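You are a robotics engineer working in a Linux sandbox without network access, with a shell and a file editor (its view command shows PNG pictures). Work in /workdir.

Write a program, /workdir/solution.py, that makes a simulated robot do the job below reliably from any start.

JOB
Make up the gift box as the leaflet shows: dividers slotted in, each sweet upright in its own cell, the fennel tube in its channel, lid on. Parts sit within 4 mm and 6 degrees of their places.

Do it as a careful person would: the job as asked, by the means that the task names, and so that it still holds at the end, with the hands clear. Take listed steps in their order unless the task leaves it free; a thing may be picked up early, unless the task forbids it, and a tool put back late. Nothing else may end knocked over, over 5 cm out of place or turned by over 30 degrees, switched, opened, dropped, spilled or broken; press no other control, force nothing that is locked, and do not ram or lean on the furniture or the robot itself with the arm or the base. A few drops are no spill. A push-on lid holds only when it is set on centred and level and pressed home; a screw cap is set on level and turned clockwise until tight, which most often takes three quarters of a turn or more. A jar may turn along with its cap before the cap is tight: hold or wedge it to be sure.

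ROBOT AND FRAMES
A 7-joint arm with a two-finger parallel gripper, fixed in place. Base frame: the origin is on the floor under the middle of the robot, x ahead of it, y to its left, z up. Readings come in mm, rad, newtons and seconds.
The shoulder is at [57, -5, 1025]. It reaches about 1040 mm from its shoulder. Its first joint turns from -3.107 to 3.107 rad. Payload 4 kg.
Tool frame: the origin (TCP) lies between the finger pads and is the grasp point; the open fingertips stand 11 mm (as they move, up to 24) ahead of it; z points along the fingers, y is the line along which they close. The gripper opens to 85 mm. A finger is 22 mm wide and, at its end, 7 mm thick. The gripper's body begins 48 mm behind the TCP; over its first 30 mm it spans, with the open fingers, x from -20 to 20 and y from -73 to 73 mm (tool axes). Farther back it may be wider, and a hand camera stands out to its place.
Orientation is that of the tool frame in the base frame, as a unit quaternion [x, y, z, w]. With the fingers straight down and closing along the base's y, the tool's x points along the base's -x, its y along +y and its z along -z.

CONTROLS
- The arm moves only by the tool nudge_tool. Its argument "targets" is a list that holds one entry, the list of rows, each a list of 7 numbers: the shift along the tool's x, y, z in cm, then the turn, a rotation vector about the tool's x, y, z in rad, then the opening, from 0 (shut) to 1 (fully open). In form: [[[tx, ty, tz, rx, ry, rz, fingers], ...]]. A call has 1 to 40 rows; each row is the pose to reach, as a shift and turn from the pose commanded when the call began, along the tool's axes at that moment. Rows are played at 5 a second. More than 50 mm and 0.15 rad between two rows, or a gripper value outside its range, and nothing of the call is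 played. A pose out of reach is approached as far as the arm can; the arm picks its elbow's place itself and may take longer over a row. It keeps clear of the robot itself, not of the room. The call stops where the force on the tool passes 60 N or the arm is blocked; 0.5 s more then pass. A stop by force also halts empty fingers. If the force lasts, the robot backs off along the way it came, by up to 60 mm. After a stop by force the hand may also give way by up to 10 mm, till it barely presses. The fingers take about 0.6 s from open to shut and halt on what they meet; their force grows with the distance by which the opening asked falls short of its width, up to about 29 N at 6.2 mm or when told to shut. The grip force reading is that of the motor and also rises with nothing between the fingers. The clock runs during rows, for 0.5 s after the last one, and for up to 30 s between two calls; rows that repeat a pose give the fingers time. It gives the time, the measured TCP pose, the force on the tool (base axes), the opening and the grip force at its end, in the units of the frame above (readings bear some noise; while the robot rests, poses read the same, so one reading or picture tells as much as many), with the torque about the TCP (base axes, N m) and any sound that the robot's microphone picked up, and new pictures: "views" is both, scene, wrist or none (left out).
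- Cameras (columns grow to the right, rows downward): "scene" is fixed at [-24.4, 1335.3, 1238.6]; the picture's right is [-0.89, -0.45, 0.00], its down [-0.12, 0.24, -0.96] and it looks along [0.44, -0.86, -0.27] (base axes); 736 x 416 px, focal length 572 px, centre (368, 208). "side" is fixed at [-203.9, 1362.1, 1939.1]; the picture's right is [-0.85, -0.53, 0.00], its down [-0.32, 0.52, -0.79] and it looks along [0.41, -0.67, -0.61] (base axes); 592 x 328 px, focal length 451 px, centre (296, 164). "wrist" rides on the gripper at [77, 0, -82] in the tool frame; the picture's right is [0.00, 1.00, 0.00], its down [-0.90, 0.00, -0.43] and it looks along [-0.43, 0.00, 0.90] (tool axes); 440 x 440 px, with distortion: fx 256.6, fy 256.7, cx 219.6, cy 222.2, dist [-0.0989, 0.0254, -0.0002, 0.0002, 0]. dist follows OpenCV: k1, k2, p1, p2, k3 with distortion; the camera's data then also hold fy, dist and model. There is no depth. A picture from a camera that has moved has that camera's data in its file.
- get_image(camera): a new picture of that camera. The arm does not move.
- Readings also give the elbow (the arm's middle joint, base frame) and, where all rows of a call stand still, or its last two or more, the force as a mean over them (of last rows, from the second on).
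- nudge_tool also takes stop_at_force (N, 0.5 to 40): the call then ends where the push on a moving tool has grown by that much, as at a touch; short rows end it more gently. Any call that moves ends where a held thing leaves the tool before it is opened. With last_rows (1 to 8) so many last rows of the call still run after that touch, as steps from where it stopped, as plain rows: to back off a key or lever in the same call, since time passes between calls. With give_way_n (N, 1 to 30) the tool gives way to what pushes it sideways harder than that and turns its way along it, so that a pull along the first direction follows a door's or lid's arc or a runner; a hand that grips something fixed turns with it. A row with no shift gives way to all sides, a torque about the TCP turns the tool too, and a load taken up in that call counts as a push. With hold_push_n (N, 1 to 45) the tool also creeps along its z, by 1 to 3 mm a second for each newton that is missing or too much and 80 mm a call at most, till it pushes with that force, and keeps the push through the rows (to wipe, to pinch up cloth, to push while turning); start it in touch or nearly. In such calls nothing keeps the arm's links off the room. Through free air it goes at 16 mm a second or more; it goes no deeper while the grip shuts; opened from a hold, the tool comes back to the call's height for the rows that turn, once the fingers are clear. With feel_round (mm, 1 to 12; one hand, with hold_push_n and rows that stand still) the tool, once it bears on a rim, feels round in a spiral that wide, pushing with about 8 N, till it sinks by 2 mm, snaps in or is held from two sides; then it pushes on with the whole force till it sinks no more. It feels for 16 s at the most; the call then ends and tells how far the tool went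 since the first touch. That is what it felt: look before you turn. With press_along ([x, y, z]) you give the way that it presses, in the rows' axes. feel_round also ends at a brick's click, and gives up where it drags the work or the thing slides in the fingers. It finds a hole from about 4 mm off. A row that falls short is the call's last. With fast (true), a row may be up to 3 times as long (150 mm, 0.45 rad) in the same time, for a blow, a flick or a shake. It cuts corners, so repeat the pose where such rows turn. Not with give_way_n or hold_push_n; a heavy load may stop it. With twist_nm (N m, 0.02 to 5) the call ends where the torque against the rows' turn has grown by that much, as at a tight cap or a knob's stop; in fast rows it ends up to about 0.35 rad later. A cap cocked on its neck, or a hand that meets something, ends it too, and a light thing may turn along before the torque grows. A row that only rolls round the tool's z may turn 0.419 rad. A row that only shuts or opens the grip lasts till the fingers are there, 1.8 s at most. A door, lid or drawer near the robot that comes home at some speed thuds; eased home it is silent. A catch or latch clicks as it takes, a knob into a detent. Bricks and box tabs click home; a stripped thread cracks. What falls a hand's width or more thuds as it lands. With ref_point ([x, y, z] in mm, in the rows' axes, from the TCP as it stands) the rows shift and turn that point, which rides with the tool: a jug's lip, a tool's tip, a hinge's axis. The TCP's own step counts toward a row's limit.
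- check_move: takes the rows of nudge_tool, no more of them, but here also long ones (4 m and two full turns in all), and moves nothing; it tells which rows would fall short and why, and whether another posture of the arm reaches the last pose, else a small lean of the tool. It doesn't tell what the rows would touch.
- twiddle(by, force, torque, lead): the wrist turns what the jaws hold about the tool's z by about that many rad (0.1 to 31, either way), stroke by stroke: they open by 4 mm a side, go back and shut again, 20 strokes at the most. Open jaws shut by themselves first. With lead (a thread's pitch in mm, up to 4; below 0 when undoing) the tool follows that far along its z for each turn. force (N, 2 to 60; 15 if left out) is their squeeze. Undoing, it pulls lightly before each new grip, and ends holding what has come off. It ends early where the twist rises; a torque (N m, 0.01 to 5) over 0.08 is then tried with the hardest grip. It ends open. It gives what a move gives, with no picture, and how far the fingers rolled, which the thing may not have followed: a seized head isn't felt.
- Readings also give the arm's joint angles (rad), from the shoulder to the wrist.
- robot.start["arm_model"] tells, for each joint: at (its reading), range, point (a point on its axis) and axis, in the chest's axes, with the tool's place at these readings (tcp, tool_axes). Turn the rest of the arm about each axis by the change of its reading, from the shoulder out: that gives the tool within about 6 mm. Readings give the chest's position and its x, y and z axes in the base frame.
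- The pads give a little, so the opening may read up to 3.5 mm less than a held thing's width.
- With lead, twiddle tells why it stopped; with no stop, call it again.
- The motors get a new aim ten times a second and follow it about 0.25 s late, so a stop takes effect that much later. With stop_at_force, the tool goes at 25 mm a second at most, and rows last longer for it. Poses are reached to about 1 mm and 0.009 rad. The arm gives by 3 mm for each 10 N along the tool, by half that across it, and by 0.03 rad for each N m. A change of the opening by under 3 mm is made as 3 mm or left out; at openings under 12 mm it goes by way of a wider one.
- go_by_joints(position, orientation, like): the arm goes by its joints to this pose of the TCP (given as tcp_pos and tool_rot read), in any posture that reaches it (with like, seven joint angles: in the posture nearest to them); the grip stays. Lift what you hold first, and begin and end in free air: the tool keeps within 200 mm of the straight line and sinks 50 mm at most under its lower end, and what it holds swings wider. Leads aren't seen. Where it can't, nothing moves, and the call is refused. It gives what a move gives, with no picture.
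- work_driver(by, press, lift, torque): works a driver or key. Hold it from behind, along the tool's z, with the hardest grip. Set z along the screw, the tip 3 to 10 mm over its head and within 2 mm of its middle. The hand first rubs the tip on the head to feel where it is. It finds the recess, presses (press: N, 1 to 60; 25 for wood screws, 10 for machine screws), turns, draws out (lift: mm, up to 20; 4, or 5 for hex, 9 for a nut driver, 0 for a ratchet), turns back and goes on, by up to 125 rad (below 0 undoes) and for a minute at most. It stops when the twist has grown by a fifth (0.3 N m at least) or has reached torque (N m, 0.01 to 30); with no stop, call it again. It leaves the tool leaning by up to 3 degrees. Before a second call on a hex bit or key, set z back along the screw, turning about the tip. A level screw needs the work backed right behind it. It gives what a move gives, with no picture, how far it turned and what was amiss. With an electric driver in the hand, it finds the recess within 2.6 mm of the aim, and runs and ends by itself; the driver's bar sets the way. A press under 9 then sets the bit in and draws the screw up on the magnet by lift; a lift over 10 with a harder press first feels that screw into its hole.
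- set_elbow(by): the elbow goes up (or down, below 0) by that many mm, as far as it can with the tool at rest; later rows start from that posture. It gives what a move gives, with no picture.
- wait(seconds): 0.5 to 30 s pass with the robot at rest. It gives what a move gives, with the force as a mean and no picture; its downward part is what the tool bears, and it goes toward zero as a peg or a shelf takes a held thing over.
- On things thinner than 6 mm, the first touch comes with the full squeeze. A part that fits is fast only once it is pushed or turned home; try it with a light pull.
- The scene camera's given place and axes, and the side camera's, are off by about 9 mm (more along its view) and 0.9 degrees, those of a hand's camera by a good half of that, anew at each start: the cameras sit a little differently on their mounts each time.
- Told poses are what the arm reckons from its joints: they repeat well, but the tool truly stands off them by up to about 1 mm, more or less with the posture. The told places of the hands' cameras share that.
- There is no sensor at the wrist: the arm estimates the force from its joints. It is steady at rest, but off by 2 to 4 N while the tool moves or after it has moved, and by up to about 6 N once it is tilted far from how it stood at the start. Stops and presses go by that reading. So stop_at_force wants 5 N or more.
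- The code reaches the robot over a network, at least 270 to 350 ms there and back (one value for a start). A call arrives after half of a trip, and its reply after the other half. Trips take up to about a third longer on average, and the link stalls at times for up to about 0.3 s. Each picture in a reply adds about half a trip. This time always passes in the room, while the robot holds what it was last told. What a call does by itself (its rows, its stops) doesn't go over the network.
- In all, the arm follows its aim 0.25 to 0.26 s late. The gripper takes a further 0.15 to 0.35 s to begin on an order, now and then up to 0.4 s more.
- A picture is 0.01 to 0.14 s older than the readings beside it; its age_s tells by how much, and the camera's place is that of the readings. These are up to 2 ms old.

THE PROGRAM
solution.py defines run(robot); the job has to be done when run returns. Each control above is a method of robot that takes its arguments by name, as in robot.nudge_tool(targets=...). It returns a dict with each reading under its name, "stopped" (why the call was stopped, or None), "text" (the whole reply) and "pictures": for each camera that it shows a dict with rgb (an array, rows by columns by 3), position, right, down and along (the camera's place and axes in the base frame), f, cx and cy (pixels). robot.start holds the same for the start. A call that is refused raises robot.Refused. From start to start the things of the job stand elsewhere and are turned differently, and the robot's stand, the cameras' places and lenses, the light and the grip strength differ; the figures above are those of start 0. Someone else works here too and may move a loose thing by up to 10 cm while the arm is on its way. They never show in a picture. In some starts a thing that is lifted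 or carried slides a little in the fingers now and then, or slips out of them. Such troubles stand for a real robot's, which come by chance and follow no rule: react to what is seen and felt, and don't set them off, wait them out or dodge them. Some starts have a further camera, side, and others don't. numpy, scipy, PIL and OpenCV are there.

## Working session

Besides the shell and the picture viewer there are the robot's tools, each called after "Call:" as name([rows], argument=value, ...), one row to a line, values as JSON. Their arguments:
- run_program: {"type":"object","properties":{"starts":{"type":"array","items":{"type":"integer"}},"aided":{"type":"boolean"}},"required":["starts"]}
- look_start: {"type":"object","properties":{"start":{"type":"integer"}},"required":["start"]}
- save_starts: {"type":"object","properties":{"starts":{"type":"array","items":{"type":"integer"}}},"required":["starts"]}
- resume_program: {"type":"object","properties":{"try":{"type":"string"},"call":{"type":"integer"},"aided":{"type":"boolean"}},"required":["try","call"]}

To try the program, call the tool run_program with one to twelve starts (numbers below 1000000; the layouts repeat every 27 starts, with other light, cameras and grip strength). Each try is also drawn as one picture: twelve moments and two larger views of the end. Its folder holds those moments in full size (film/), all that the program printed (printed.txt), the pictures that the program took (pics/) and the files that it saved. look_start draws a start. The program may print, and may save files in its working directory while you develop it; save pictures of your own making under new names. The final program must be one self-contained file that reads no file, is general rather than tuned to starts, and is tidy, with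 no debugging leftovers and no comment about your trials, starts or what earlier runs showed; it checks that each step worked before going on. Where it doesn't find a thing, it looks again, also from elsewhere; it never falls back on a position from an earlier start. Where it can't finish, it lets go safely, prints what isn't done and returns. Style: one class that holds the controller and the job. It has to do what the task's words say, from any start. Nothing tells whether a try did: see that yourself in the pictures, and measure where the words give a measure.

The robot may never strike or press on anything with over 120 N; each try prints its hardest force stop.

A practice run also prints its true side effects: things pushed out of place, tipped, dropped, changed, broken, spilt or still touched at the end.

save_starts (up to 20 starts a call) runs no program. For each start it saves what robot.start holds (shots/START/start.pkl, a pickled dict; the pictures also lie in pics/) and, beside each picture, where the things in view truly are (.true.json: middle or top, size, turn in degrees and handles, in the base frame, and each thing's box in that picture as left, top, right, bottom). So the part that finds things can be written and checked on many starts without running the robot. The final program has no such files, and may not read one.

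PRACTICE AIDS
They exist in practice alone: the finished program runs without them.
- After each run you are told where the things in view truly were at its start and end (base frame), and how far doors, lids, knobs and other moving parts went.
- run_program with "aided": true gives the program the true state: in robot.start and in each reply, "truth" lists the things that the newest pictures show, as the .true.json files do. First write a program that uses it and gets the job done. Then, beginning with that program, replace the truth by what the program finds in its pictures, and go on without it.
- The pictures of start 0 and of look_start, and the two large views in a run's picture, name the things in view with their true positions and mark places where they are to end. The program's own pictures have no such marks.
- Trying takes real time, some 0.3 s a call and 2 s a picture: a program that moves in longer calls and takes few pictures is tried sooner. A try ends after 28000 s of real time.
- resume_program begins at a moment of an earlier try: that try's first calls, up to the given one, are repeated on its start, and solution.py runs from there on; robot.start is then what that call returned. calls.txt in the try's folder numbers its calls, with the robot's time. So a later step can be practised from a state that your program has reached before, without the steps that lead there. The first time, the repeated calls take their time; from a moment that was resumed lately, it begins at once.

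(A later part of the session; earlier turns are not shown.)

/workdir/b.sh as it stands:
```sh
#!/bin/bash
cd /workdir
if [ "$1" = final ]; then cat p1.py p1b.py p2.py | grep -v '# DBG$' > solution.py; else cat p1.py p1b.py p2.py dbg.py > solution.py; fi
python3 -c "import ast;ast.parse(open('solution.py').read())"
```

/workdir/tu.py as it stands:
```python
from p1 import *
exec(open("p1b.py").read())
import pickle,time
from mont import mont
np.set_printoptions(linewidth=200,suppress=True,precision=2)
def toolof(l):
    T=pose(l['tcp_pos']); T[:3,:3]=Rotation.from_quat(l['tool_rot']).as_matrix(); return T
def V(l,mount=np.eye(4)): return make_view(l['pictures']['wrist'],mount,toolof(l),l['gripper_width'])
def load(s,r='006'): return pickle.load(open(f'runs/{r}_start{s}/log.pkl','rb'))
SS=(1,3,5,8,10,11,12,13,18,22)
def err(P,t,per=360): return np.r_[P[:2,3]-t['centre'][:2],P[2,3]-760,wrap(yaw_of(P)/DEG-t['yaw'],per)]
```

```bash
cd /workdir && sed -n 521,1040p p2.py
```

```text
    def rescue_divider(self, number):
        """Stands a divider that has fallen against the board's edge. False if it doesn't get there."""
        length, edge = DIVIDERS[number][0], self.board_edge()
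        rack = refine_rack(self.look_over(apply(edge, (0, 40, 0)), 200, back=10), self.rack)
        dbg("RESCUE divider", number, None if rack is None else (inverse(self.rack) @ rack)[:3, 3], "spares", str([[*top[:3, 3].tolist(), float(yaw_of(top)), size] for top, size in self.spares]))  # DBG
        self.rack = self.rack if rack is None else rack
        self.check_box()
        divider = self.see_fallen_divider(number)
        if divider is None:
            self.last_seen.pop("divider")
            self.survey()
            return False
        blocks = [*box_blocks(self.box, FLOOR), (self.box @ pose((0, CHANNEL_WALL_Y, GRID_TOP)), (BOX_HALF[0], CARD / 2)),
                  (self.rack @ pose((0, 100, 0)), (BOARD_SIDE, 100 - BOARD_END)),
                  *((self.rack @ pose((side * 46, 0, 12)), (6, 57)) for side in (-1, 1)),
                  *((top, (size / 2, CARD / 2)) for top, size in self.other_dividers(number))]
        grasp, opening, held = self.plan_divider_grasp(divider, length, blocks, self.missed)
        by_edges = opening > DIVIDER_HEIGHT
        self.travel(grasp @ pose((0, 0, -45)), opening=opening)
        self.lower(grasp, 5.0)
        self.grip(DIVIDER_HEIGHT - 2.5 if by_edges else 0.0)
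        dbg("  gripped", self.width, self.reply["finger_force"])  # DBG
        if not self.lift("divider", self.tool @ held, divider_shape(length).points, BENCH + 85 - divider[2, 3]):
            self.missed.append(grasp)
            return False
        goal = self.edge_pose(held)
        goal = shifted(goal, dz=headroom(goal, self.width + 4, blocks, floor=BENCH))
        self.move(shifted(goal, dz=75), step=25.0)
        self.move(shifted(goal, dz=15), step=20.0)
        if not self.load:
            return False
        self.lower(goal, 5.0)
        self.let_go(self.width + 6)
        if by_edges:
            self.push_upright()
        self.spares.insert(0, (self.board_edge() @ pose((0, -2, DIVIDER_HEIGHT)), length))
        self.last_seen["divider"], self.missed = edge[:3, 3], []
        return True

    # ------------------------------------------------------------ the sweets

    def sweet_in_cell(self, kind, cell):
        """The pose of the sweet that stands in a cell, in that cell's frame, or None."""
        place = self.box @ pose((*cell, FLOOR))
        sweet = refine_sweet(self.box_view, kind, place[:3, 3])
        if sweet is None or shows_cup(self.box_view, kind, place):
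            return None
        yaw = wrap(yaw_of(sweet) - yaw_of(place), np.pi / 2) if kind == "barfi" else 0.0
        return pose(apply(inverse(place), sweet[:3, 3]), yaw)

    def sweet_is_in(self, kind, cell, within=3.7, turn=5.5 * DEG):
        sweet = self.sweet_in_cell(kind, cell)
        dbg("  sweet?", kind, cell, None if sweet is None else (sweet[:2, 3], yaw_of(sweet) / DEG, refine_sweet.body))  # DBG
        return sweet is not None and np.linalg.norm(sweet[:2, 3]) < within and abs(yaw_of(sweet)) < turn

    def loose_sweets(self, view, kind, centre, radius):
        return [(score, sweet) for score, sweet in search_sweets(view, kind, centre, radius)
                if score > SWEET_SCORE and not over_box(self.box, sweet[0, 3], sweet[1, 3])]

    def set_down_pose(self, cell, held):
        """The best pose to let a held sweet go at, and its cost: mostly the height that the sweet has to drop."""
        choices = []
        for quarter in range(4):
            tool = self.box @ pose((*cell, FLOOR), quarter * np.pi / 2) @ inverse(held)
            drop = headroom(tool, SWEET_WIDTH + 4, self.box_blocks)
            choices.append((drop + twist(tool) + 100 * awkward(tool, 45), shifted(tool, dz=drop)))
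        return min(choices, key=lambda choice: choice[0])

    def plan_sweet_grasp(self, sweet, kind, cell, others):
        """The grasp that keeps the fingers off the other sweets and suits the cell."""
        choices = []
        for pitch in np.array([12, 18, 24, 30]) * DEG:
            held = inverse(hand_pose((0, 0, SWEET_GRIPPED_AT), hand_axes(0, pitch), SWEET_WIDTH))
            cost = self.set_down_pose(cell, held)[0]
            for turn in np.arange(0, 360, 90 if kind == "barfi" else 15) * DEG:
                turned = sweet @ pose(yaw=turn)
                tool = turned @ inverse(held)
                tips = apply(tool, finger_outline(44)[:200])
                gap = min((np.linalg.norm((tips - other)[:, :2], axis=1).min() - SWEET_WIDTH / 2
                           for other in others), default=99)
                choices.append((cost + 2 * twist(tool) + 3 * max(0, 8 - gap) + 100 * awkward(tool, 45), tool, turned))
        return min(choices, key=lambda choice: choice[0])[1:]

    def take_sweet(self, kind, cell):
        """Lifts a loose sweet. The load's frame is the middle of its underside."""
        def search(view, centre, radius):
            return max(self.loose_sweets(view, kind, centre, radius), key=lambda entry: entry[0],
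                       default=(0.0, pose(centre)))

        wide, sweet = self.find(kind, search, SWEET_SCORE)
        view = self.look_over(sweet[:3, 3], 185, pitch=15 * DEG)
        sweet = refine_sweet(view, kind, np.r_[sweet[:2, 3], ground_at(view, sweet[:3, 3])])
        if sweet is None:
            dbg("  GONE")  # DBG
            return False
        self.left_standing = []
        for picture, radius in ((view, 80), (wide, 240)):
            for each in SWEET_SEEN_AT:
                known = [sweet] + [other for _, other in self.left_standing]
                self.left_standing += [(each, new) for _, new in self.loose_sweets(picture, each, sweet[:3, 3], radius)
                                       if min(apart(new, other) for other in known) > 20]
        others = [other[:3, 3] for _, other in self.left_standing]
        grasp, sweet = self.plan_sweet_grasp(sweet, kind, cell, others)
        dbg("sweet", kind, sweet[:3, 3], len(others), np.array(heading_and_lean(grasp)[0]) / DEG, np.linalg.norm(heading_and_lean(grasp)[1]) / DEG, refine_sweet.body, search(view, sweet[:3, 3], 10)[0])  # DBG
        view = self.move(shifted(grasp, dz=24), opening=44.0, look=True)
        seen = refine_sweet(unmasked(view), kind, sweet[:3, 3], shaded=True)
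        dbg("  there", None if seen is None else (apply(inverse(sweet), seen[:3, 3])[:2], refine_sweet.body))  # DBG
        if seen is None or apart(seen, sweet) > 4 or self.lower(grasp) > 2:
            return False
        if not self.grip_softly(self.sweet_grips[kind], SWEET_WIDTH - 5):
            return False
        self.sweet_grips[kind] = self.opening + (self.reply["finger_force"] - 4.2) / 12
        sweet = pose(apply(self.tool @ inverse(grasp), sweet[:3, 3]), yaw_of(sweet))
        return self.lift(kind, sweet, corners((-19, 19), (-19, 19), (0, SWEET_HEIGHT)), CARRY_HEIGHT - sweet[2, 3])

    def carry_sweet(self, kind, cell):
        def release(held):
            return self.set_down_pose(cell, held)[1]

        view = self.take_sweet(kind, cell) and self.hover(release, CARRY_HEIGHT, self.move)
        if not view:
            return
        expected = view.tool @ self.load.held
        seen = refine_sweet(unmasked(view), kind, expected[:3, 3], shaded=True)
        dbg("  held", None if seen is None else (apply(inverse(expected), seen[:3, 3])[:2], refine_sweet.body), self.width, self.reply["finger_force"])  # DBG
        if seen is not None:
            # Small offsets are partly the picture's own error; across the fingers there can't be a large one.
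            along, across, _ = apply(inverse(expected), seen[:3, 3])
            along = along if abs(along) > 3.5 else 0.4 * along
            self.load.held = self.load.held @ pose((along, np.clip(0.8 * across, -1, 1), 0))
            self.move(shifted(self.aim, *(release(self.load.held) - self.aim)[:2, 3], dz=-8))
        if self.load and self.lower(release(self.load.held)) < 2:
            self.let_go(SWEET_WIDTH + 4)
            self.served.add(cell)
        self.put_back()

    def centre_sweet(self, kind, cell):
        """Draws a sweet that stands off the middle of its cell there."""
        for _ in range(3):
            sweet = self.sweet_in_cell(kind, cell)
            if sweet is None or self.sweet_is_in(kind, cell, 2.4, 4 * DEG):
                return
            goal = self.box @ pose((*cell, FLOOR + SWEET_HEIGHT))
            top = goal @ sweet
            axes = (hand_axes(bearing(top[:3, 3]) + np.pi / 2, 0, roll) for roll in ROLLS)
            touch = min((hand_pose(top[:3, 3], each, 0) for each in axes),
                        key=lambda tool: 100 * (not in_reach(tool, 25)) + tool[2, 2])
            self.slide(touch, 0.0, goal @ pose(-0.2 * sweet[:3, 3]) @ inverse(top))
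            self.check_box()

    def cell_is_filled(self, kind, cell):
        """Whether the sweet stands in its cell. Where one that should be there doesn't show, looks again."""
        if cell in self.served and self.sweet_in_cell(kind, cell) is None:
            self.check_box()
            if self.sweet_in_cell(kind, cell) is None:
                self.box_view = self.look_over(apply(self.box, (*cell, GRID_TOP)), 170)
        return self.sweet_in_cell(kind, cell) is not None

    def place_sweet(self, kind, cell):
        if not self.cell_is_filled(kind, cell):
            self.lifted = None
            self.carry_sweet(kind, cell)
            self.check_box()
            if self.lifted and not self.cell_is_filled(kind, cell):
                self.rescue_sweet(kind, self.lifted)
        self.centre_sweet(kind, cell)

    # ------------------------------------------------------------ a sweet that has fallen

    def boxed_sweets(self):
        """Kind and pose of each sweet that stands in its cell."""
        cells = [(kind, self.box @ pose((*cell, FLOOR)), self.sweet_in_cell(kind, cell)) for kind, cell in CELLS]
        return [(kind, place @ sweet) for kind, place, sweet in cells if sweet is not None]

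    def see_fallen_sweet(self, kind, near, standing):
        """The pose of the middle of a sweet that lies anyhow round a point, or None."""
        def fit(point, radius):
            views = self.look_round(point)
            for view in views:
                for other, sweet in standing:
                    if other == kind:
                        hide(view, apply(sweet, 1.15 * sweet_shape(kind).points + [0, 0, SWEET_HEIGHT / 2]))
            return fit_sweet(views, kind, point, radius)

        best = (0.2, None)
        for shift in SEARCH_SHIFTS:
            score, sweet = fit(near + shift, 75)
            dbg("  fallen?", score, sweet[:3, 3], tilt_of(sweet) / DEG)  # DBG
            if score > 0.12:
                score, sweet = fit(sweet[:3, 3], 20)
                dbg("  fallen", score, sweet[:3, 3], tilt_of(sweet) / DEG)  # DBG
                best = max(best, (score, sweet), key=lambda entry: entry[0])
            if best[0] > 0.35:
                break
        return best[1]

    def plan_fallen_grasp(self, sweet, shape, others, failed):
        """The grasp and opening that reach deepest past what stands round, and let the hand turn the sweet upright."""
        middle, ways = sweet[:3, 3], [(7, 0, 0)]
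        if over_box(self.box, *middle[:2]) and middle[2] < BENCH + GRID_TOP + 4:
            # In a cell, a finger may edge in between the sweet and the box's wall.
            cell = min((apply(self.box, (*cell, 0)) for _, cell in CELLS), key=lambda at: np.hypot(*(at - middle)[:2]))
            middle = np.r_[cell[:2], middle[2]]
            ways += [(0.5, 3.5 * side, roll * side * DEG) for side in (-1, 1) for roll in (-7, 0, 7)]
        others = [other for other in others if apart(other, sweet) < 130]
        choices = []
        for heading, pitch in product(yaw_of(self.box) + np.arange(0, 360, 10) * DEG, FALLEN_PITCHES):
            for play, aside, roll in ways:
                axes = hand_axes(heading, pitch, roll)
                width = round(np.ptp(apply(sweet, shape.points) @ axes[:3, 1]) + 1)
                tool = hand_pose(middle + apply(axes, (0, aside, 4)), axes, width)
                over = headroom(tool, width + play, self.box_blocks, others)
                skew = np.arcsin(min(1.0, abs(axes[:3, 1] @ sweet[:3, 2])))
                left = min(tilt_of(hand_axes(0, end) @ inverse(axes) @ sweet) for end in RIGHTING_PITCHES)
                cost = 2 * over + 10 * np.sin(2 * skew) + 6 * max(left, 0.2) + 0.5 * twist(tool) + abs(aside)
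                cost += 12 * sum(abs(axes[:3, 1] @ grasp[:3, 1]) > 0.85 for grasp in failed)
                unfit = not in_reach(tool, 50) or self.near_leaflet(tool, pitch)
                choices.append((cost + 1000 * unfit, shifted(tool, dz=over), width + play, width, over, skew / DEG, pitch / DEG, left / DEG, aside, roll / DEG))
        dbg("  plan", min(choices, key=lambda choice: choice[0])[2:])  # DBG
        return min(choices, key=lambda choice: choice[0])[1:4]

    def near_leaflet(self, tool, pitch):
        """Whether the hand would come too close to the leaflet, which leans behind the box."""
        return apart(tool, self.box) < 170 and pitch < (10 * DEG if twist(tool) < 80 * DEG else 0)

    def plan_righting(self, spot, others):
        """The pose that sets the load down on a spot as upright as the hand can."""
        choices = []
        for heading in bearing(spot) + np.arange(-90, 91, 15) * DEG:
            for pitch in RIGHTING_PITCHES:
                sweet = hand_axes(heading, pitch) @ self.load.held
                lowest = apply(sweet, self.load.outline)[:, 2].min()
                tool = pose(spot - [*sweet[:2, 3], lowest - 1]) @ hand_axes(heading, pitch)
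                over = headroom(tool, self.width + 8, self.box_blocks, others)
                choices.append((2 * over + 15 * tilt_of(sweet) + twist(tool) + 1000 * awkward(tool, 50), shifted(tool, dz=over), over, pitch / DEG, tilt_of(sweet) / DEG))
        dbg("  righting", min(choices, key=lambda choice: choice[0])[2:])  # DBG
        return min(choices, key=lambda choice: choice[0])[1]

    def rescue_sweet(self, kind, lost):
        """Stands a sweet that has fallen back on the spot that it came from."""
        spot, near, shape, failed = lost.origin[:3, 3], lost.last_at, sweet_shape(kind), []
        for _ in range(2 * TRIES):
            self.check_box()
            standing = self.boxed_sweets() + self.left_standing
            dbg("RESCUE", kind, [other for other, _ in standing].count(kind), len(standing), near)  # DBG
            if [other for other, _ in standing].count(kind) >= len(ROWS):
                return
            sweet = self.see_fallen_sweet(kind, near, standing)
            if sweet is None:
                return
            near, others = sweet[:3, 3], [other for _, other in standing]
            if tilt_of(sweet) < 50 * DEG:
                if near[2] < TRAY + 21 and not over_box(self.box, *near[:2]):
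                    self.last_seen[kind] = near
                    return
                sweet = pose(near)
            grasp, opening, width = self.plan_fallen_grasp(sweet, shape, others, failed)
            self.travel(shifted(grasp, dz=35), opening=opening)
            gripped = self.lower(grasp) < 4 and self.grip_softly(width - 1, 24)
            if gripped and self.lift(kind, sweet, shape.points, CARRY_HEIGHT + 22 - near[2]):
                load, goal = self.load, self.plan_righting(spot, others)
                self.move(shifted(goal, dz=CARRY_HEIGHT + 4 - spot[2]), step=25.0)
                if self.load:
                    self.lower(goal)
                    self.let_go(load.width + 8)
                near, failed = load.last_at, []
            else:
                failed.append(grasp)

    # ------------------------------------------------------------ the tube

    def tube_place(self):
        return self.box @ pose((0, CHANNEL_Y, FLOOR + TUBE_WIDTH / 2))

    def tube_offset(self):
        """How far along the channel the tube lies from its place, or None if it isn't in the channel."""
        place = self.tube_place()
        view = self.look_over(place[:3, 3], 200, outward(yaw_of(place), place[:3, 3]), back=20)
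        for along in (0, -20, 20):
            tube = refine_tube(view, place @ pose((along, 0, 0)))
            offset = None if tube is None else apply(inverse(place), tube[:3, 3])
            dbg("  tube?", offset, getattr(refine_tube, "length", 0))  # DBG
            if offset is not None and abs(offset[0]) < 34 and abs(offset[1]) < 4:
                return offset[0]
        return None

    def tube_is_in(self):
        offset = self.tube_offset()
        return offset is not None and abs(offset) < 3.7

    def tube_hand(self, tube, pitches, rise):
        """The most upright pose in reach for the hand on the tube, and its pitch."""
        choices = []
        for pitch, roll in product(pitches, ROLLS):
            axes = hand_axes(outward(yaw_of(tube), tube[:3, 3]), pitch, roll)
            tool = hand_pose(tube[:3, 3] + 4 * axes[:3, 2], axes, TUBE_WIDTH)
            choices.append((pitch + abs(roll) + 100 * (not in_reach(tool, rise)), tool, pitch))
        return min(choices, key=lambda choice: choice[0])[1:]

    def find_tube(self):
        def search(view, centre, radius):
            heights = (TRAY + TUBE_WIDTH / 2, BENCH + BOX_HEIGHT)
            return max((search_tube(view, centre, radius, z) for z in heights), key=lambda entry: entry[0])

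        return self.find("fennel tube", search, 0.55)[1]

    def carry_tube(self):
        tube = pose((*self.find_tube()[:2, 3], TRAY + TUBE_WIDTH / 2))
        view = self.look_over(tube[:3, 3], 175, pitch=15 * DEG, back=15)
        tube = refine_tube(view, search_tube(view, tube[:3, 3], 20)[1])
        if tube is None:
            return
        self.homes.setdefault("fennel tube", tube)
        grasp, pitch = self.tube_hand(tube, np.arange(0, 25, 4) * DEG, 40)
        dbg("tube", tube[:3, 3], yaw_of(tube) / DEG, heading_and_lean(grasp)[1] / DEG)  # DBG
        seen = refine_tube(unmasked(self.move(shifted(grasp, dz=25), opening=25.0, look=True)), tube)
        dbg("  there", None if seen is None else apply(inverse(tube), seen[:3, 3]))  # DBG
        if seen is None or apart(seen, tube) > 4 or self.lower(grasp) > 2:
            return
        self.grip(TUBE_WIDTH - 2)
        if not self.lift("fennel tube", tube, TUBE_OUTLINE, CARRY_HEIGHT - TRAY):
            return
        # The tube is round, so the hand may lean otherwise at the channel than it did at the tray.
        tool = self.tube_hand(self.tube_place(), [pitch], 60)[0]
        facing = aligned(self.tube_place(), tool)
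        self.load.held = inverse(tool) @ facing

        def release(held):
            tool = aligned(self.tube_place(), facing) @ inverse(held)
            return shifted(tool, dz=headroom(tool, TUBE_WIDTH + 5, self.box_blocks))

        view = self.hover(release, CARRY_HEIGHT, self.move)
        if view is None:
            return
        expected = view.tool @ self.load.held
        seen = refine_tube(unmasked(view), expected)
        dbg("  held", None if seen is None else apply(inverse(expected), seen[:3, 3]), self.width, self.reply["finger_force"])  # DBG
        if seen is not None and apart(seen, expected) > 2:
            self.load.held = self.load.held @ pose((apply(inverse(expected), seen[:3, 3])[0], 0, 0))
            self.move(shifted(self.aim, *(release(self.load.held) - self.aim)[:2, 3]))
        if self.load and self.lower(release(self.load.held)) < 2:
            self.let_go(TUBE_WIDTH + 5)
        self.put_back()

    def rescue_tube(self):
        """Lays the tube back on the tray from wherever it has fallen."""
        guess = self.find_tube()
        score, tube = fit_tube(self.look_round(guess[:3, 3]), guess)
        others = [sweet for _, sweet in self.boxed_sweets()]
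        choices = []
        for along, pitch, roll in product(range(-44, 45, 4), np.array([12, 24]) * DEG, ROLLS[::5]):
            axes = hand_axes(outward(yaw_of(tube), tube[:3, 3]), pitch, roll)
            tool = hand_pose(apply(tube, (along, 0, 0)) + 3 * axes[:3, 2], axes, TUBE_WIDTH)
            over = headroom(tool, TUBE_WIDTH + 6, self.box_blocks, others)
            cost = 3 * over + abs(along) / 15 + 4 * (pitch + abs(roll)) + 100 * (not in_reach(tool, 50))
            choices.append((cost, shifted(tool, dz=over)))
        grasp = min(choices, key=lambda choice: choice[0])[1]
        dbg("  fallen tube", score, tube[:3, 3], yaw_of(tube) / DEG, tilt_of(tube) / DEG, min(choice[0] for choice in choices))  # DBG
        self.travel(shifted(grasp, dz=35), opening=TUBE_WIDTH + 6)
        self.lower(grasp, 5.0)
        self.grip(TUBE_WIDTH - 4)
        if self.lift("fennel tube", tube, TUBE_OUTLINE, 40):
            rests = (self.homes["fennel tube"] @ pose((0, 0, 1), half) @ pose(turn=(roll, 0, 0)) @ inverse(self.load.held)
                     for half in (0, np.pi) for roll in 2 * ROLLS)
            self.load.rest = min(rests, key=lambda tool: 100 * awkward(tool, 45) + twist(tool) + 10 * tool[2, 2])
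            self.last_seen["fennel tube"] = self.homes["fennel tube"][:3, 3]
            self.put_back()

    def centre_tube(self, offset):
        """Draws the tube along the channel with one finger; the other stays outside the box."""
        top = self.box @ pose((offset, CHANNEL_Y, FLOOR + TUBE_WIDTH))
        tool, pitch = self.tube_hand(top, np.arange(12, 25, 4) * DEG, 30)
        axes = pose(turn=turn_of(tool))
        aside = 11 * np.sign(axes[:3, 1] @ self.box[:3, 1]) * axes[:3, 1]
        touch = hand_pose(top[:3, 3] + aside + [0, 0, 11 * np.sin(pitch)], axes, 15)
        self.slide(touch, 15.0, pose(-(offset + np.sign(offset)) * self.box[:3, 0]))

    def lay_tube(self):
        offset = self.tube_offset() if "fennel tube" in self.homes else None
        if offset is None:
            if self.lifted and self.lifted.name == "fennel tube":
                self.rescue_tube()
                self.check_box()
            self.carry_tube()
        else:
            self.centre_tube(offset)
        self.check_box()

    # ------------------------------------------------------------ the lid

    def lid_pose(self, place, held):
        """The tool's pose with the held lid at a place, either way round."""
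        return min((place @ pose(yaw=half) @ inverse(held) for half in (0, np.pi)), key=twist)

    def lid_place(self):
        return self.box @ pose((0, 0, LID_ON))

    def lid_is_on(self):
        place = self.lid_place()
        fit = refine_lid(self.look_at_box(self.box), place)
        dbg("  lid?", fit and (apply(inverse(place), fit.pose[:3, 3]), turn_of(inverse(place) @ fit.pose) / DEG, len(fit.hits)))  # DBG
        return fit is not None and apart(fit.pose, place) < 3.5 and tilt_of(fit.pose) < 1.5 * DEG

    def see_lid(self):
        """The pose of the middle of the lid's top, on its board or wherever it has fallen; or None."""
        def search(view, centre, radius):
            heights = BOARD + LID_HEIGHT + np.array([0, 14, 27] if "lid" in self.homes else [0])
            return max((search_lid(view, centre, radius, z) for z in heights), key=lambda entry: entry[0])

        lid = self.find("lid", search, 0.55)[1]
        view = self.look_over(lid[:3, 3], 250, back=35)
        fit = refine_lid(view, search(view, lid[:3, 3], 20)[1], 10.0, (10, 10, 12, 0.2, 0.2, 0.1))
        return fit and fit.pose

    def take_lid(self):
        """Lifts the lid by its bow. The load's frame is the middle of its top."""
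        lid = self.see_lid()
        if lid is None:
            return False
        home = self.homes.setdefault("lid", lid)
        dbg("lid", lid[:3, 3], turn_of(lid) / DEG)  # DBG
        choices = []
        for pitch, turn in product(np.arange(10, 42, 2) * DEG, np.arange(0, 360, 10) * DEG):
            held = inverse(hand_pose((0, 0, 2 + 11 * np.sin(pitch)), hand_axes(turn, pitch), 32))
            tools = (lid @ inverse(held), self.lid_pose(self.lid_place(), held), self.lid_pose(home, held))
            cost = 4 * pitch + twist(tools[0]) + twist(tools[1]) + 100 * sum(awkward(tool, 45) for tool in tools)
            choices.append((cost, tools[0]))
        grasp = min(choices, key=lambda choice: choice[0])[1]
        fit = refine_lid(self.travel(shifted(grasp, dz=30), opening=55.0, look=True), lid)
        dbg("  there", fit and (apply(inverse(lid), fit.pose[:3, 3]), len(fit.hits)))  # DBG
        if fit is None or apart(fit.pose, lid) > 4 or self.lower(grasp) > 2:
            return False
        self.grip(0.0)
        if not self.lift("lid", lid, np.zeros((1, 3)), 50):
            return False
        self.load.rest = self.lid_pose(home, self.load.held)
        return True

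    def seat_lid(self):
        for _ in range(2):
            view = self.travel(shifted(self.lid_pose(self.lid_place(), self.load.held), dz=25), step=25.0, look=True)
            if not self.load:
                return
            fit = refine_lid(view, view.tool @ self.load.held)
            dbg("  held", fit and ((inverse(view.tool @ self.load.held) @ fit.pose)[:3, 3], turn_of(inverse(view.tool @ self.load.held) @ fit.pose) / DEG, len(fit.hits)), self.width)  # DBG
            if fit is not None:
                self.load.held = inverse(view.tool) @ fit.pose
        offsets = [self.box[:3, :2] @ shift for shift in ((0, 0), (1.5, 1.5), (-1.5, -1.5), (1.5, -1.5), (-1.5, 1.5))]
        if self.feel_home(self.lid_pose(self.lid_place(), self.load.held), 22, 15, offsets):
            self.last_seen["lid"] = self.box[:3, 3]
            self.let_go(50.0)

    def close_lid(self):
        """Puts the lid on. One that lies askew on the box, or won't go on, first goes back to its board."""
        if self.take_lid() and apart(self.load.origin, self.box) > 240:
            self.seat_lid()
        if self.load:
            self.last_seen["lid"] = self.homes["lid"][:3, 3]
            self.put_back()
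            if apart(pose(self.last_seen["lid"]), self.box) > 240:
                self.check_box()
                self.fill_cells()

    # ------------------------------------------------------------ the steps

    def achieve(self, attempt, is_done, *which):
        for _ in range(TRIES + 1):
            attempt(*which)
            if is_done(*which):
                return
        raise RuntimeError("several tries failed")

    def find_things(self):
        self.survey()
        self.calibrate_camera()
        self.check_box()

    def slot_dividers(self):
        self.find_rack()
        for number in range(len(DIVIDERS)):
            self.achieve(self.slot_divider, self.divider_is_in, number)

    def fill_cells(self):
        """Puts each sweet in its cell, or back to its middle. No sweet is carried over an empty cell."""
        found = [sweet[:3, 3] for view in self.overview for kind in ("barfi", "peda")
                 for _, sweet in self.loose_sweets(view, kind, view.camera[:3, 3] + [60, 0, 0], 240)]
        tray = apply(inverse(self.box), np.median(found or [self.box[:3, 3]], axis=0))
        for kind, cell in sorted(CELLS, key=lambda entry: np.linalg.norm(tray[:2] - entry[1])):
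            self.achieve(self.place_sweet, self.sweet_is_in, kind, cell)

    def run(self):
        steps = [("finding the box", self.find_things),
                 ("slotting in the dividers", self.slot_dividers),
                 ("putting the sweets in their cells", self.fill_cells),
                 ("laying the fennel tube in its channel", lambda: self.achieve(self.lay_tube, self.tube_is_in)),
                 ("checking the sweets once more", self.fill_cells),
                 ("putting the lid on", lambda: self.achieve(self.close_lid, self.lid_is_on))]
        for number, (_, step) in enumerate(steps):
            try:
                step()
            except (RuntimeError, self.robot.Refused) as trouble:
                traceback.print_exc(file=_out)  # DBG
                print(f"Stopped: {trouble}. Not done: {'; '.join(name for name, _ in steps[number:])}.")
                self.withdraw()
                return
        print("The gift box is made up.")

    def withdraw(self):
        """Sets down what is held and takes the hand clear."""
        try:
            self.put_back()
            self.rise(max(20.0, TRAVEL_HEIGHT - self.aim[2, 3]))
        except (RuntimeError, self.robot.Refused) as trouble:
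            print(f"The hand could not be taken clear: {trouble}.")


def run(robot):
    GiftBoxPacker(robot).run()
```

```bash
cd /workdir && ./b.sh && cat dbg.py && cat ev.py && cat dv.py
```

```text
import pickle, traceback
np.set_printoptions(linewidth=200, suppress=True, precision=2)
_out = open("dbg.txt", "w")
_log = []
def _fmt(a):
    if isinstance(a, (float, np.floating)): return "%.2f" % a
    if isinstance(a, (tuple, list)): return "(" + " ".join(_fmt(b) for b in a) + ")"
    return str(a)
def dbg(*a):
    print("#%d" % (len(_log) - 1), *[_fmt(b) for b in a], file=_out, flush=True)
class _Spy:
    def __init__(s, r): s.r = r; s.start = r.start; s.Refused = r.Refused
    def __getattr__(s, name):
        def call(**k):
            o = getattr(s.r, name)(**k)
            e = {a: b for a, b in o.items()}; e["args"] = k; e["name"] = name
            _log.append(e)
            extra = [l for l in o.get("text", "").splitlines() if "sound" in l.lower() or "short" in l.lower() or "hear" in l.lower()]
            if (o.get("stopped") and "stop_at_force" not in k) or extra: dbg("!!", o.get("stopped"), extra)
            return o
        return call
_run = run
def run(robot):
    try: _run(_Spy(robot))
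    except Exception: traceback.print_exc(file=_out); print("EXC")
    _out.flush()
    pickle.dump(_log, open("log.pkl", "wb"))
"""Compact judgement of aided runs from the truth in their logs."""
from tu import *
import sys,glob
NAME={'orange laddu':'laddu','pistachio barfi':'barfi','brown peda':'peda'}
def judge(d):
    L=pickle.load(open(d+'/log.pkl','rb')); Ts=[l['truth'] for l in L if l.get('truth')]
    if not Ts: return 'no truth'
    T=Ts[-1]; b=[t for t in T if t['name']=='open gift box'][0]; B=inverse(pose((*b['centre'][:2],760),b['yaw']*DEG)); o=[]; worst=0
    for t in T:
        p=apply(B,t['centre']); n=t['name']
        if n in NAME:
            e=min(np.hypot(p[0]-x,p[1]-y) for y,ks in ROWS for x,k in zip(CELL_X,ks) if k==NAME[n]); worst=max(worst,e)
            o.append('%.1f'%e+('(%d)'%wrap(t['yaw']-b['yaw'],90) if 'barfi' in n else '')+('T%d'%t['tilt'] if t['tilt']>2 else '')+('Z%d'%p[2] if abs(p[2]-18)>1 else ''))
        elif 'divider' in n:
            e=min(np.hypot(p[0]-x,p[1]-y) for l,x,y,_ in DIVIDERS if l==t['size'][0])
            if e>2 or abs(p[2]-14)>1 or t['tilt']>1: o.append('DIV %.1f z%d t%d'%(e,p[2],t['tilt']))
        elif 'lid' in n: o.append('lid %.1f z%d t%d y%d'%(np.hypot(*p[:2]),p[2],t['tilt'],wrap(t['yaw']-b['yaw'],180)))
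        elif 'box' not in n: o.append('%s %s'%(n,p.round(1)))
    return ' '.join(o)
if __name__=='__main__':
    for d in sorted(glob.glob('runs/%s_start*'%sys.argv[1])): print(d[14:],judge(d))
import re,sys,numpy as np
for d in sys.argv[1:]:
    print(d); o=''
    for l in open('runs/'+d+'/dbg.txt'):
        l=l.replace('.00','')
        if 'DROP' in l: o+='\n'+' '.join(l.split()[:4])
        elif 'fallen divider' in l:
            v=[float(x) for x in re.findall(r'-?\d+\.?\d*',l.split('divider')[1])]; fit=v; o+='\n   %s fit %.2f [%.0f %.0f %.0f] ypr %.0f %.0f %.0f'%(l.split()[0],*v[:7])
        elif 'truth' in l:
            v=[float(x) for x in re.findall(r'-?\d+\.?\d*',l.split('truth')[1])]
            if len(v)>=5:
                v=min(np.reshape(v,(-1,5)),key=lambda e:np.linalg.norm(e[:3]-fit[1:4])); o+=' err %s t%d'%((np.array(fit[1:4])-v[:3]).round().astype(int),v[4])
        elif 'divider plan' in l: o+=' plan '+' '.join(x.split('.')[0] if i not in (0,6) else x[:4] for i,x in enumerate(l.split('(')[1].split()[:7]) if i!=1)
        elif 'gripped' in l: o+=' w'+l.split()[2]
        elif 'LOST' in l: o+=' LOST'
        elif '  trace' in l: o+=' T-' if 'None' in l else ' T+'
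        elif 'Error' in l or ' !! ' in l: o+=' '+l.strip()[:70]
        elif 'slide' in l: o+=' SLIDE'
    print(o)
```

Call:
run_program(starts=[1,21,24], aided=true)

```text
start 1: the program ran to its end; ended at 1397 s after 449 calls; force stops 0; side effects: none; picture: runs/029_start1/film.png
truly, at the start (base frame, mm): open gift box middle [656.0, 86.0, 777.0], turned 83.0 degrees; long divider middle [641.0, 357.0, 778.0], turned -11.0 degrees; long divider middle [636.0, 332.0, 778.0], turned -11.0 degrees; short divider middle [631.0, 308.0, 778.0], turned -11.0 degrees; short divider middle [626.0, 283.0, 778.0], turned -11.0 degrees; short divider middle [621.0, 259.0, 778.0], turned -11.0 degrees; gift box lid middle [640.0, 524.0, 785.0], turned -9.0 degrees; orange laddu middle [543.0, -126.0, 778.0], turned -80.0 degrees; orange laddu middle [553.0, -189.0, 778.0], turned -80.0 degrees; orange laddu middle [564.0, -252.0, 778.0], turned -80.0 degrees; pistachio barfi middle [594.0, -117.0, 778.0], turned -80.0 degrees; pistachio barfi middle [604.0, -180.0, 778.0], turned -80.0 degrees; pistachio barfi middle [615.0, -243.0, 778.0], turned -80.0 degrees; brown peda middle [645.0, -108.0, 778.0], turned -80.0 degrees; brown peda middle [656.0, -172.0, 778.0], turned -80.0 degrees; brown peda middle [666.0, -235.0, 778.0], turned -80.0 degrees
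truly, at the end (base frame, mm): open gift box middle [656.0, 86.0, 777.0], turned 83.0 degrees; long divider middle [640.0, 347.0, 775.0], turned -11.0 degrees; long divider middle [644.0, 88.0, 774.0], turned 82.0 degrees; short divider middle [631.0, 308.0, 778.0], turned -11.0 degrees; short divider middle [626.0, 284.0, 778.0], turned -11.0 degrees; short divider middle [621.0, 259.0, 778.0], turned -11.0 degrees; gift box lid middle [640.0, 525.0, 785.0], turned -9.0 degrees; orange laddu middle [543.0, -126.0, 778.0], turned -80.0 degrees; orange laddu middle [553.0, -189.0, 778.0], turned -80.0 degrees; orange laddu middle [564.0, -252.0, 778.0], turned -80.0 degrees; pistachio barfi middle [594.0, -117.0, 778.0], turned -80.0 degrees; pistachio barfi middle [604.0, -180.0, 778.0], turned -80.0 degrees; pistachio barfi middle [615.0, -243.0, 778.0], turned -80.0 degrees; brown peda middle [645.0, -108.0, 778.0], turned -80.0 degrees; brown peda middle [656.0, -172.0, 778.0], turned -80.0 degrees; brown peda middle [666.0, -235.0, 778.0], turned -80.0 degrees
Stopped: several tries failed. Not done: slotting in the dividers; putting the sweets in their cells; laying the fennel tube in its channel; checking the sweets once more; putting the lid on.

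start 21: the program ran to its end; ended at 679 s after 271 calls; force stops 0; side effects: none; picture: runs/029_start21/film.png
truly, at the start (base frame, mm): open gift box middle [595.0, 83.0, 777.0], turned -42.0 degrees; long divider middle [629.0, 355.0, 778.0], turned 3.0 degrees; long divider middle [630.0, 330.0, 778.0], turned 3.0 degrees; short divider middle [631.0, 305.0, 778.0], turned 3.0 degrees; short divider middle [632.0, 280.0, 778.0], turned 3.0 degrees; short divider middle [634.0, 255.0, 778.0], turned 3.0 degrees; gift box lid middle [623.0, 478.0, 786.0], turned -87.0 degrees; orange laddu middle [507.0, -122.0, 778.0], turned -93.0 degrees; orange laddu middle [503.0, -186.0, 778.0], turned -93.0 degrees; orange laddu middle [499.0, -250.0, 778.0], turned -93.0 degrees; pistachio barfi middle [558.0, -125.0, 778.0], turned -93.0 degrees; pistachio barfi middle [555.0, -189.0, 778.0], turned -93.0 degrees; pistachio barfi middle [551.0, -253.0, 778.0], turned -93.0 degrees; brown peda middle [610.0, -128.0, 778.0], turned -93.0 degrees; brown peda middle [607.0, -192.0, 778.0], turned -93.0 degrees; brown peda middle [603.0, -256.0, 778.0], turned -93.0 degrees
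truly, at the end (base frame, mm): open gift box middle [596.0, 82.0, 777.0], turned -42.0 degrees; long divider middle [604.0, 91.0, 774.0], turned -42.0 degrees; long divider middle [573.0, 57.0, 774.0], turned -42.0 degrees; short divider middle [554.0, 104.0, 774.0], turned 49.0 degrees; short divider middle [589.0, 74.0, 774.0], turned 49.0 degrees; short divider middle [623.0, 43.0, 774.0], turned 49.0 degrees; gift box lid middle [597.0, 82.0, 797.0], turned -41.0 degrees; orange laddu middle [575.0, 24.0, 778.0], turned -35.0 degrees; orange laddu middle [572.0, 89.0, 778.0], turned -22.0 degrees; orange laddu middle [567.0, 155.0, 778.0], turned -101.0 degrees; pistachio barfi middle [611.0, -6.0, 778.0], turned -131.0 degrees; pistachio barfi middle [606.0, 59.0, 778.0], turned -41.0 degrees; pistachio barfi middle [602.0, 124.0, 778.0], turned -41.0 degrees; brown peda middle [638.0, 27.0, 778.0], turned -119.0 degrees; brown peda middle [508.0, 83.0, 778.0], turned -28.0 degrees; brown peda middle [636.0, 94.0, 778.0], turned -22.0 degrees
The gift box is made up.

start 24: the program ran to its end; ended at 1129 s after 454 calls; force stops 0; side effects: none; picture: runs/029_start24/film.png
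truly, at the start (base frame, mm): open gift box middle [697.0, 95.0, 777.0], turned 141.0 degrees; long divider middle [682.0, 355.0, 778.0], turned 0.0 degrees; long divider middle [682.0, 330.0, 778.0], turned 0.0 degrees; short divider middle [682.0, 305.0, 778.0], turned 0.0 degrees; short divider middle [682.0, 280.0, 778.0], turned 0.0 degrees; short divider middle [682.0, 255.0, 778.0], turned 0.0 degrees; gift box lid middle [681.0, 478.0, 786.0], turned -90.0 degrees; orange laddu middle [602.0, -106.0, 778.0], turned -90.0 degrees; orange laddu middle [602.0, -170.0, 778.0], turned -90.0 degrees; orange laddu middle [602.0, -234.0, 778.0], turned -90.0 degrees; pistachio barfi middle [654.0, -106.0, 778.0], turned -90.0 degrees; pistachio barfi middle [654.0, -170.0, 778.0], turned -90.0 degrees; pistachio barfi middle [654.0, -234.0, 778.0], turned -90.0 degrees; brown peda middle [706.0, -106.0, 778.0], turned -90.0 degrees; brown peda middle [706.0, -170.0, 778.0], turned -90.0 degrees; brown peda middle [706.0, -234.0, 778.0], turned -90.0 degrees
truly, at the end (base frame, mm): open gift box middle [698.0, 96.0, 777.0], turned 141.0 degrees; long divider middle [691.0, 86.0, 774.0], turned -39.0 degrees; long divider middle [719.0, 122.0, 774.0], turned -39.0 degrees; short divider middle [741.0, 75.0, 774.0], turned 51.0 degrees; short divider middle [705.0, 104.0, 774.0], turned 51.0 degrees; short divider middle [669.0, 133.0, 774.0], turned 51.0 degrees; gift box lid middle [699.0, 95.0, 797.0], turned -39.0 degrees; orange laddu middle [715.0, 155.0, 778.0], turned -26.0 degrees; orange laddu middle [731.0, 27.0, 778.0], turned -120.0 degrees; orange laddu middle [721.0, 90.0, 778.0], turned -15.0 degrees; pistachio barfi middle [693.0, 54.0,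 778.0], turned -128.0 degrees; pistachio barfi middle [687.0, 118.0, 778.0], turned -37.0 degrees; pistachio barfi middle [679.0, 183.0, 778.0], turned -35.0 degrees; brown peda middle [651.0, 147.0, 778.0], turned -118.0 degrees; brown peda middle [785.0, 99.0, 778.0], turned -22.0 degrees; brown peda middle [657.0, 84.0, 778.0], turned -20.0 degrees
The gift box is made up.
```

```bash
cd /workdir && python3 ev.py 029; head -c 5000 runs/029_start1/dbg.txt | cut -c1-190 | sed -n 8,60p; echo; grep -n "LOST\|RESCUE" runs/029_start24/dbg.txt | cut -c1-100
```

```text
1 DIV 259.6 z15 t123 DIV 182.5 z18 t0 DIV 160.6 z18 t0 DIV 138.6 z18 t0 lid 439.3 z25 t3 y88 163.5 219.1 278.1 186.1(17) 247.9(17) 310.5(17) 132.5 188.8 248.5
21 lid 1.0 z37 t0 y1 0.3 0.5 1.4 1.9(1) 0.6(1) 0.7(1) 2.0 3.1 1.5
24 lid 1.4 z37 t0 y0 1.0 2.1 1.8 0.9(1) 1.0(2) 1.4(4) 1.0 3.3 1.3
#16 !! stopped in row 5: the held thing left the tool; the commanded pose is now the measured one ()
#16 LOST divider [636.5 358.1 847.9] 0.00 0.00
#18 RESCUE divider 0 [-0.12  0.5   0.  ] spares [[637.1848991477941, 332.1745654877914, 788.0, -0.20122595448536318, 182.0], [632.1881316924266, 307.6790084417273, 788.0, -0.2012259544853631
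#19   box ([656.72  86.22 759.9 ] 82.54 107)
#20 find divider 1.35 [641.4  348.64] 168.00
#23   fallen divider 0.86 [641.43 347.64 772.75] [ 168.44   -0.01 -114.64] (0.01 0.53)
#23   divider plan (45.54 False 1 0.00 0 -12 21.94 42.17 43.31)
#25   lower -0.55 (-0.10 0.00 0.30) 
#26   gripped 17.60 0.10
#27 LOST divider [640.7 343.  888.3] 17.60 17.50
#28   trace ((-91.53 91.13) 1.00 [-0.    0.77  0.  ])
#30   lower -0.33 (0.60 0.60 0.80) 
#34   box ([656.75  86.2  760.06] 82.56 65)
#34   held ([-0.   -0.78  0.  ] 0.12 (None 90.83) 1.00)
#34   box ([656.75  86.2  760.06] 82.56 65)
#35   box ([656.56  86.4  760.07] 82.57 66)
#35   held ([-0.    0.31  0.  ] 0.18 (None 91.25) 1.00)
#35   box ([656.56  86.4  760.07] 82.57 66)
#37   lower 0.00 (0.10 0.10 0.70) 
#39   lower 7.10 (0.10 0.50 1.30) stopped in row 16: the force on the tool changed b
#42   box ([656.33  86.25 760.14] 82.49 102)
#43 RESCUE divider 1 [-0.3  0.   0. ] spares [[632.1881316924266, 307.6790084417273, 788.0, -0.20122595448536318, 136.0], [627.1913642370591, 283.1834513956632, 788.0, -0.20122595448536318, 
#44   box ([656.39  86.27 759.81] 82.50 108)
#45 find divider 1.39 [641.18 348.17] 168.00
#48   fallen divider 1.03 [641.64 347.8  774.36] [ 168.45   -0.51 -113.95] (-0.01 0.58)
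#48   divider plan (3.01 False 1 0.00 0 -12 0.68 42.22 43.88)
#50   lower -0.46 (1.10 -0.60 -0.20) 
#51   gripped 17.30 0.10
#52 LOST divider [640.9 343.9 867.1] 17.30 17.50
#53 RESCUE divider 1 [0.33 0.32 0.  ] spares [[632.1881316924266, 307.6790084417273, 788.0, -0.20122595448536318, 136.0], [627.1913642370591, 283.1834513956632, 788.0, -0.20122595448536318, 
#54   box ([656.45  86.25 760.09] 82.54 107)
#55 find divider 1.37 [641.59 348.18] 168.00
#58   fallen divider 1.04 [641.43 347.95 773.53] [ 168.41    0.26 -113.89] (0.00 0.58)
#58   divider plan (7.19 False 1 64.80 0 -12 1.16 38.77 39.71)
#60   lower 6.61 (-0.40 -0.30 1.20) stopped in row 15: the force on the tool changed b
#61   gripped 17.30 0.00
#62 LOST divider [703.7 328.7 874.3] 17.30 17.50
#63 RESCUE divider 1 [-0.07 -0.24  0.  ] spares [[632.1881316924266, 307.6790084417273, 788.0, -0.20122595448536318, 136.0], [627.1913642370591, 283.1834513956632, 788.0, -0.2012259544853631
#64   box ([656.58  86.24 760.03] 82.52 111)
#65 find divider 1.38 [641.34 348.17] 168.00
#68   fallen divider 1.03 [640.84 348.19 774.03] [ 168.42    0.31 -112.38] (0.00 0.59)
#68   divider plan (6.43 False 1 0.00 0 -12 0.41 42.29 43.88)
#70   lower 0.25 (-0.20 0.30 0.20) 
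#71   gripped 17.30 0.00
#72 LOST divider [639.9 344.6 867.5] 17.30 17.50
#73 RESCUE divider 1 [0.03 0.34 0.  ] spares [[632.1881316924266, 307.6790084417273, 788.0, -0.20122595448536318, 136.0], [627.1913642370591, 283.1834513956632, 788.0, -0.20122595448536318, 
#74   box ([656.31  86.29 759.96] 82.49 103)
#75 find divider 1.37 [640.75 348.36] 168.00
#78   fallen divider 1.04 [641.57 347.89 774.2 ] [ 168.16   -0.67 -113.77] (0.00 0.59)
#78   divider plan (5.69 False 1 -81.00 0 -12 0.00 47.61 50.14)
#80   lower 0.53 (0.40 -0.30 0.80) 
#81   gripped 17.30 0.10
#82 LOST divider [561.6 361.  867.9] 17.30 17.50

80:#114 LOST pink [ 754.1 -104.4  835.6] 32.10 33.20
84:#118 RESCUE pink 3 11 [ 758.47 -106.63  803.39]
170:#225 RESCUE pink 2 11 [749.94 123.59 777.18]
176:#235 RESCUE pink 2 11 [751.29 121.28 781.95]
193:#266 RESCUE pink 2 11 [749.3  121.59 782.45]
206:#287 LOST pink [749.9 128.3 837.1] 29.70 30.89
208:#289 RESCUE pink 2 11 [748.77 120.44 783.05]
226:#321 RESCUE pink 2 11 [746.12 123.35 781.54]
236:#338 RESCUE pink 2 11 [ 775.45 -119.03  783.14]
```

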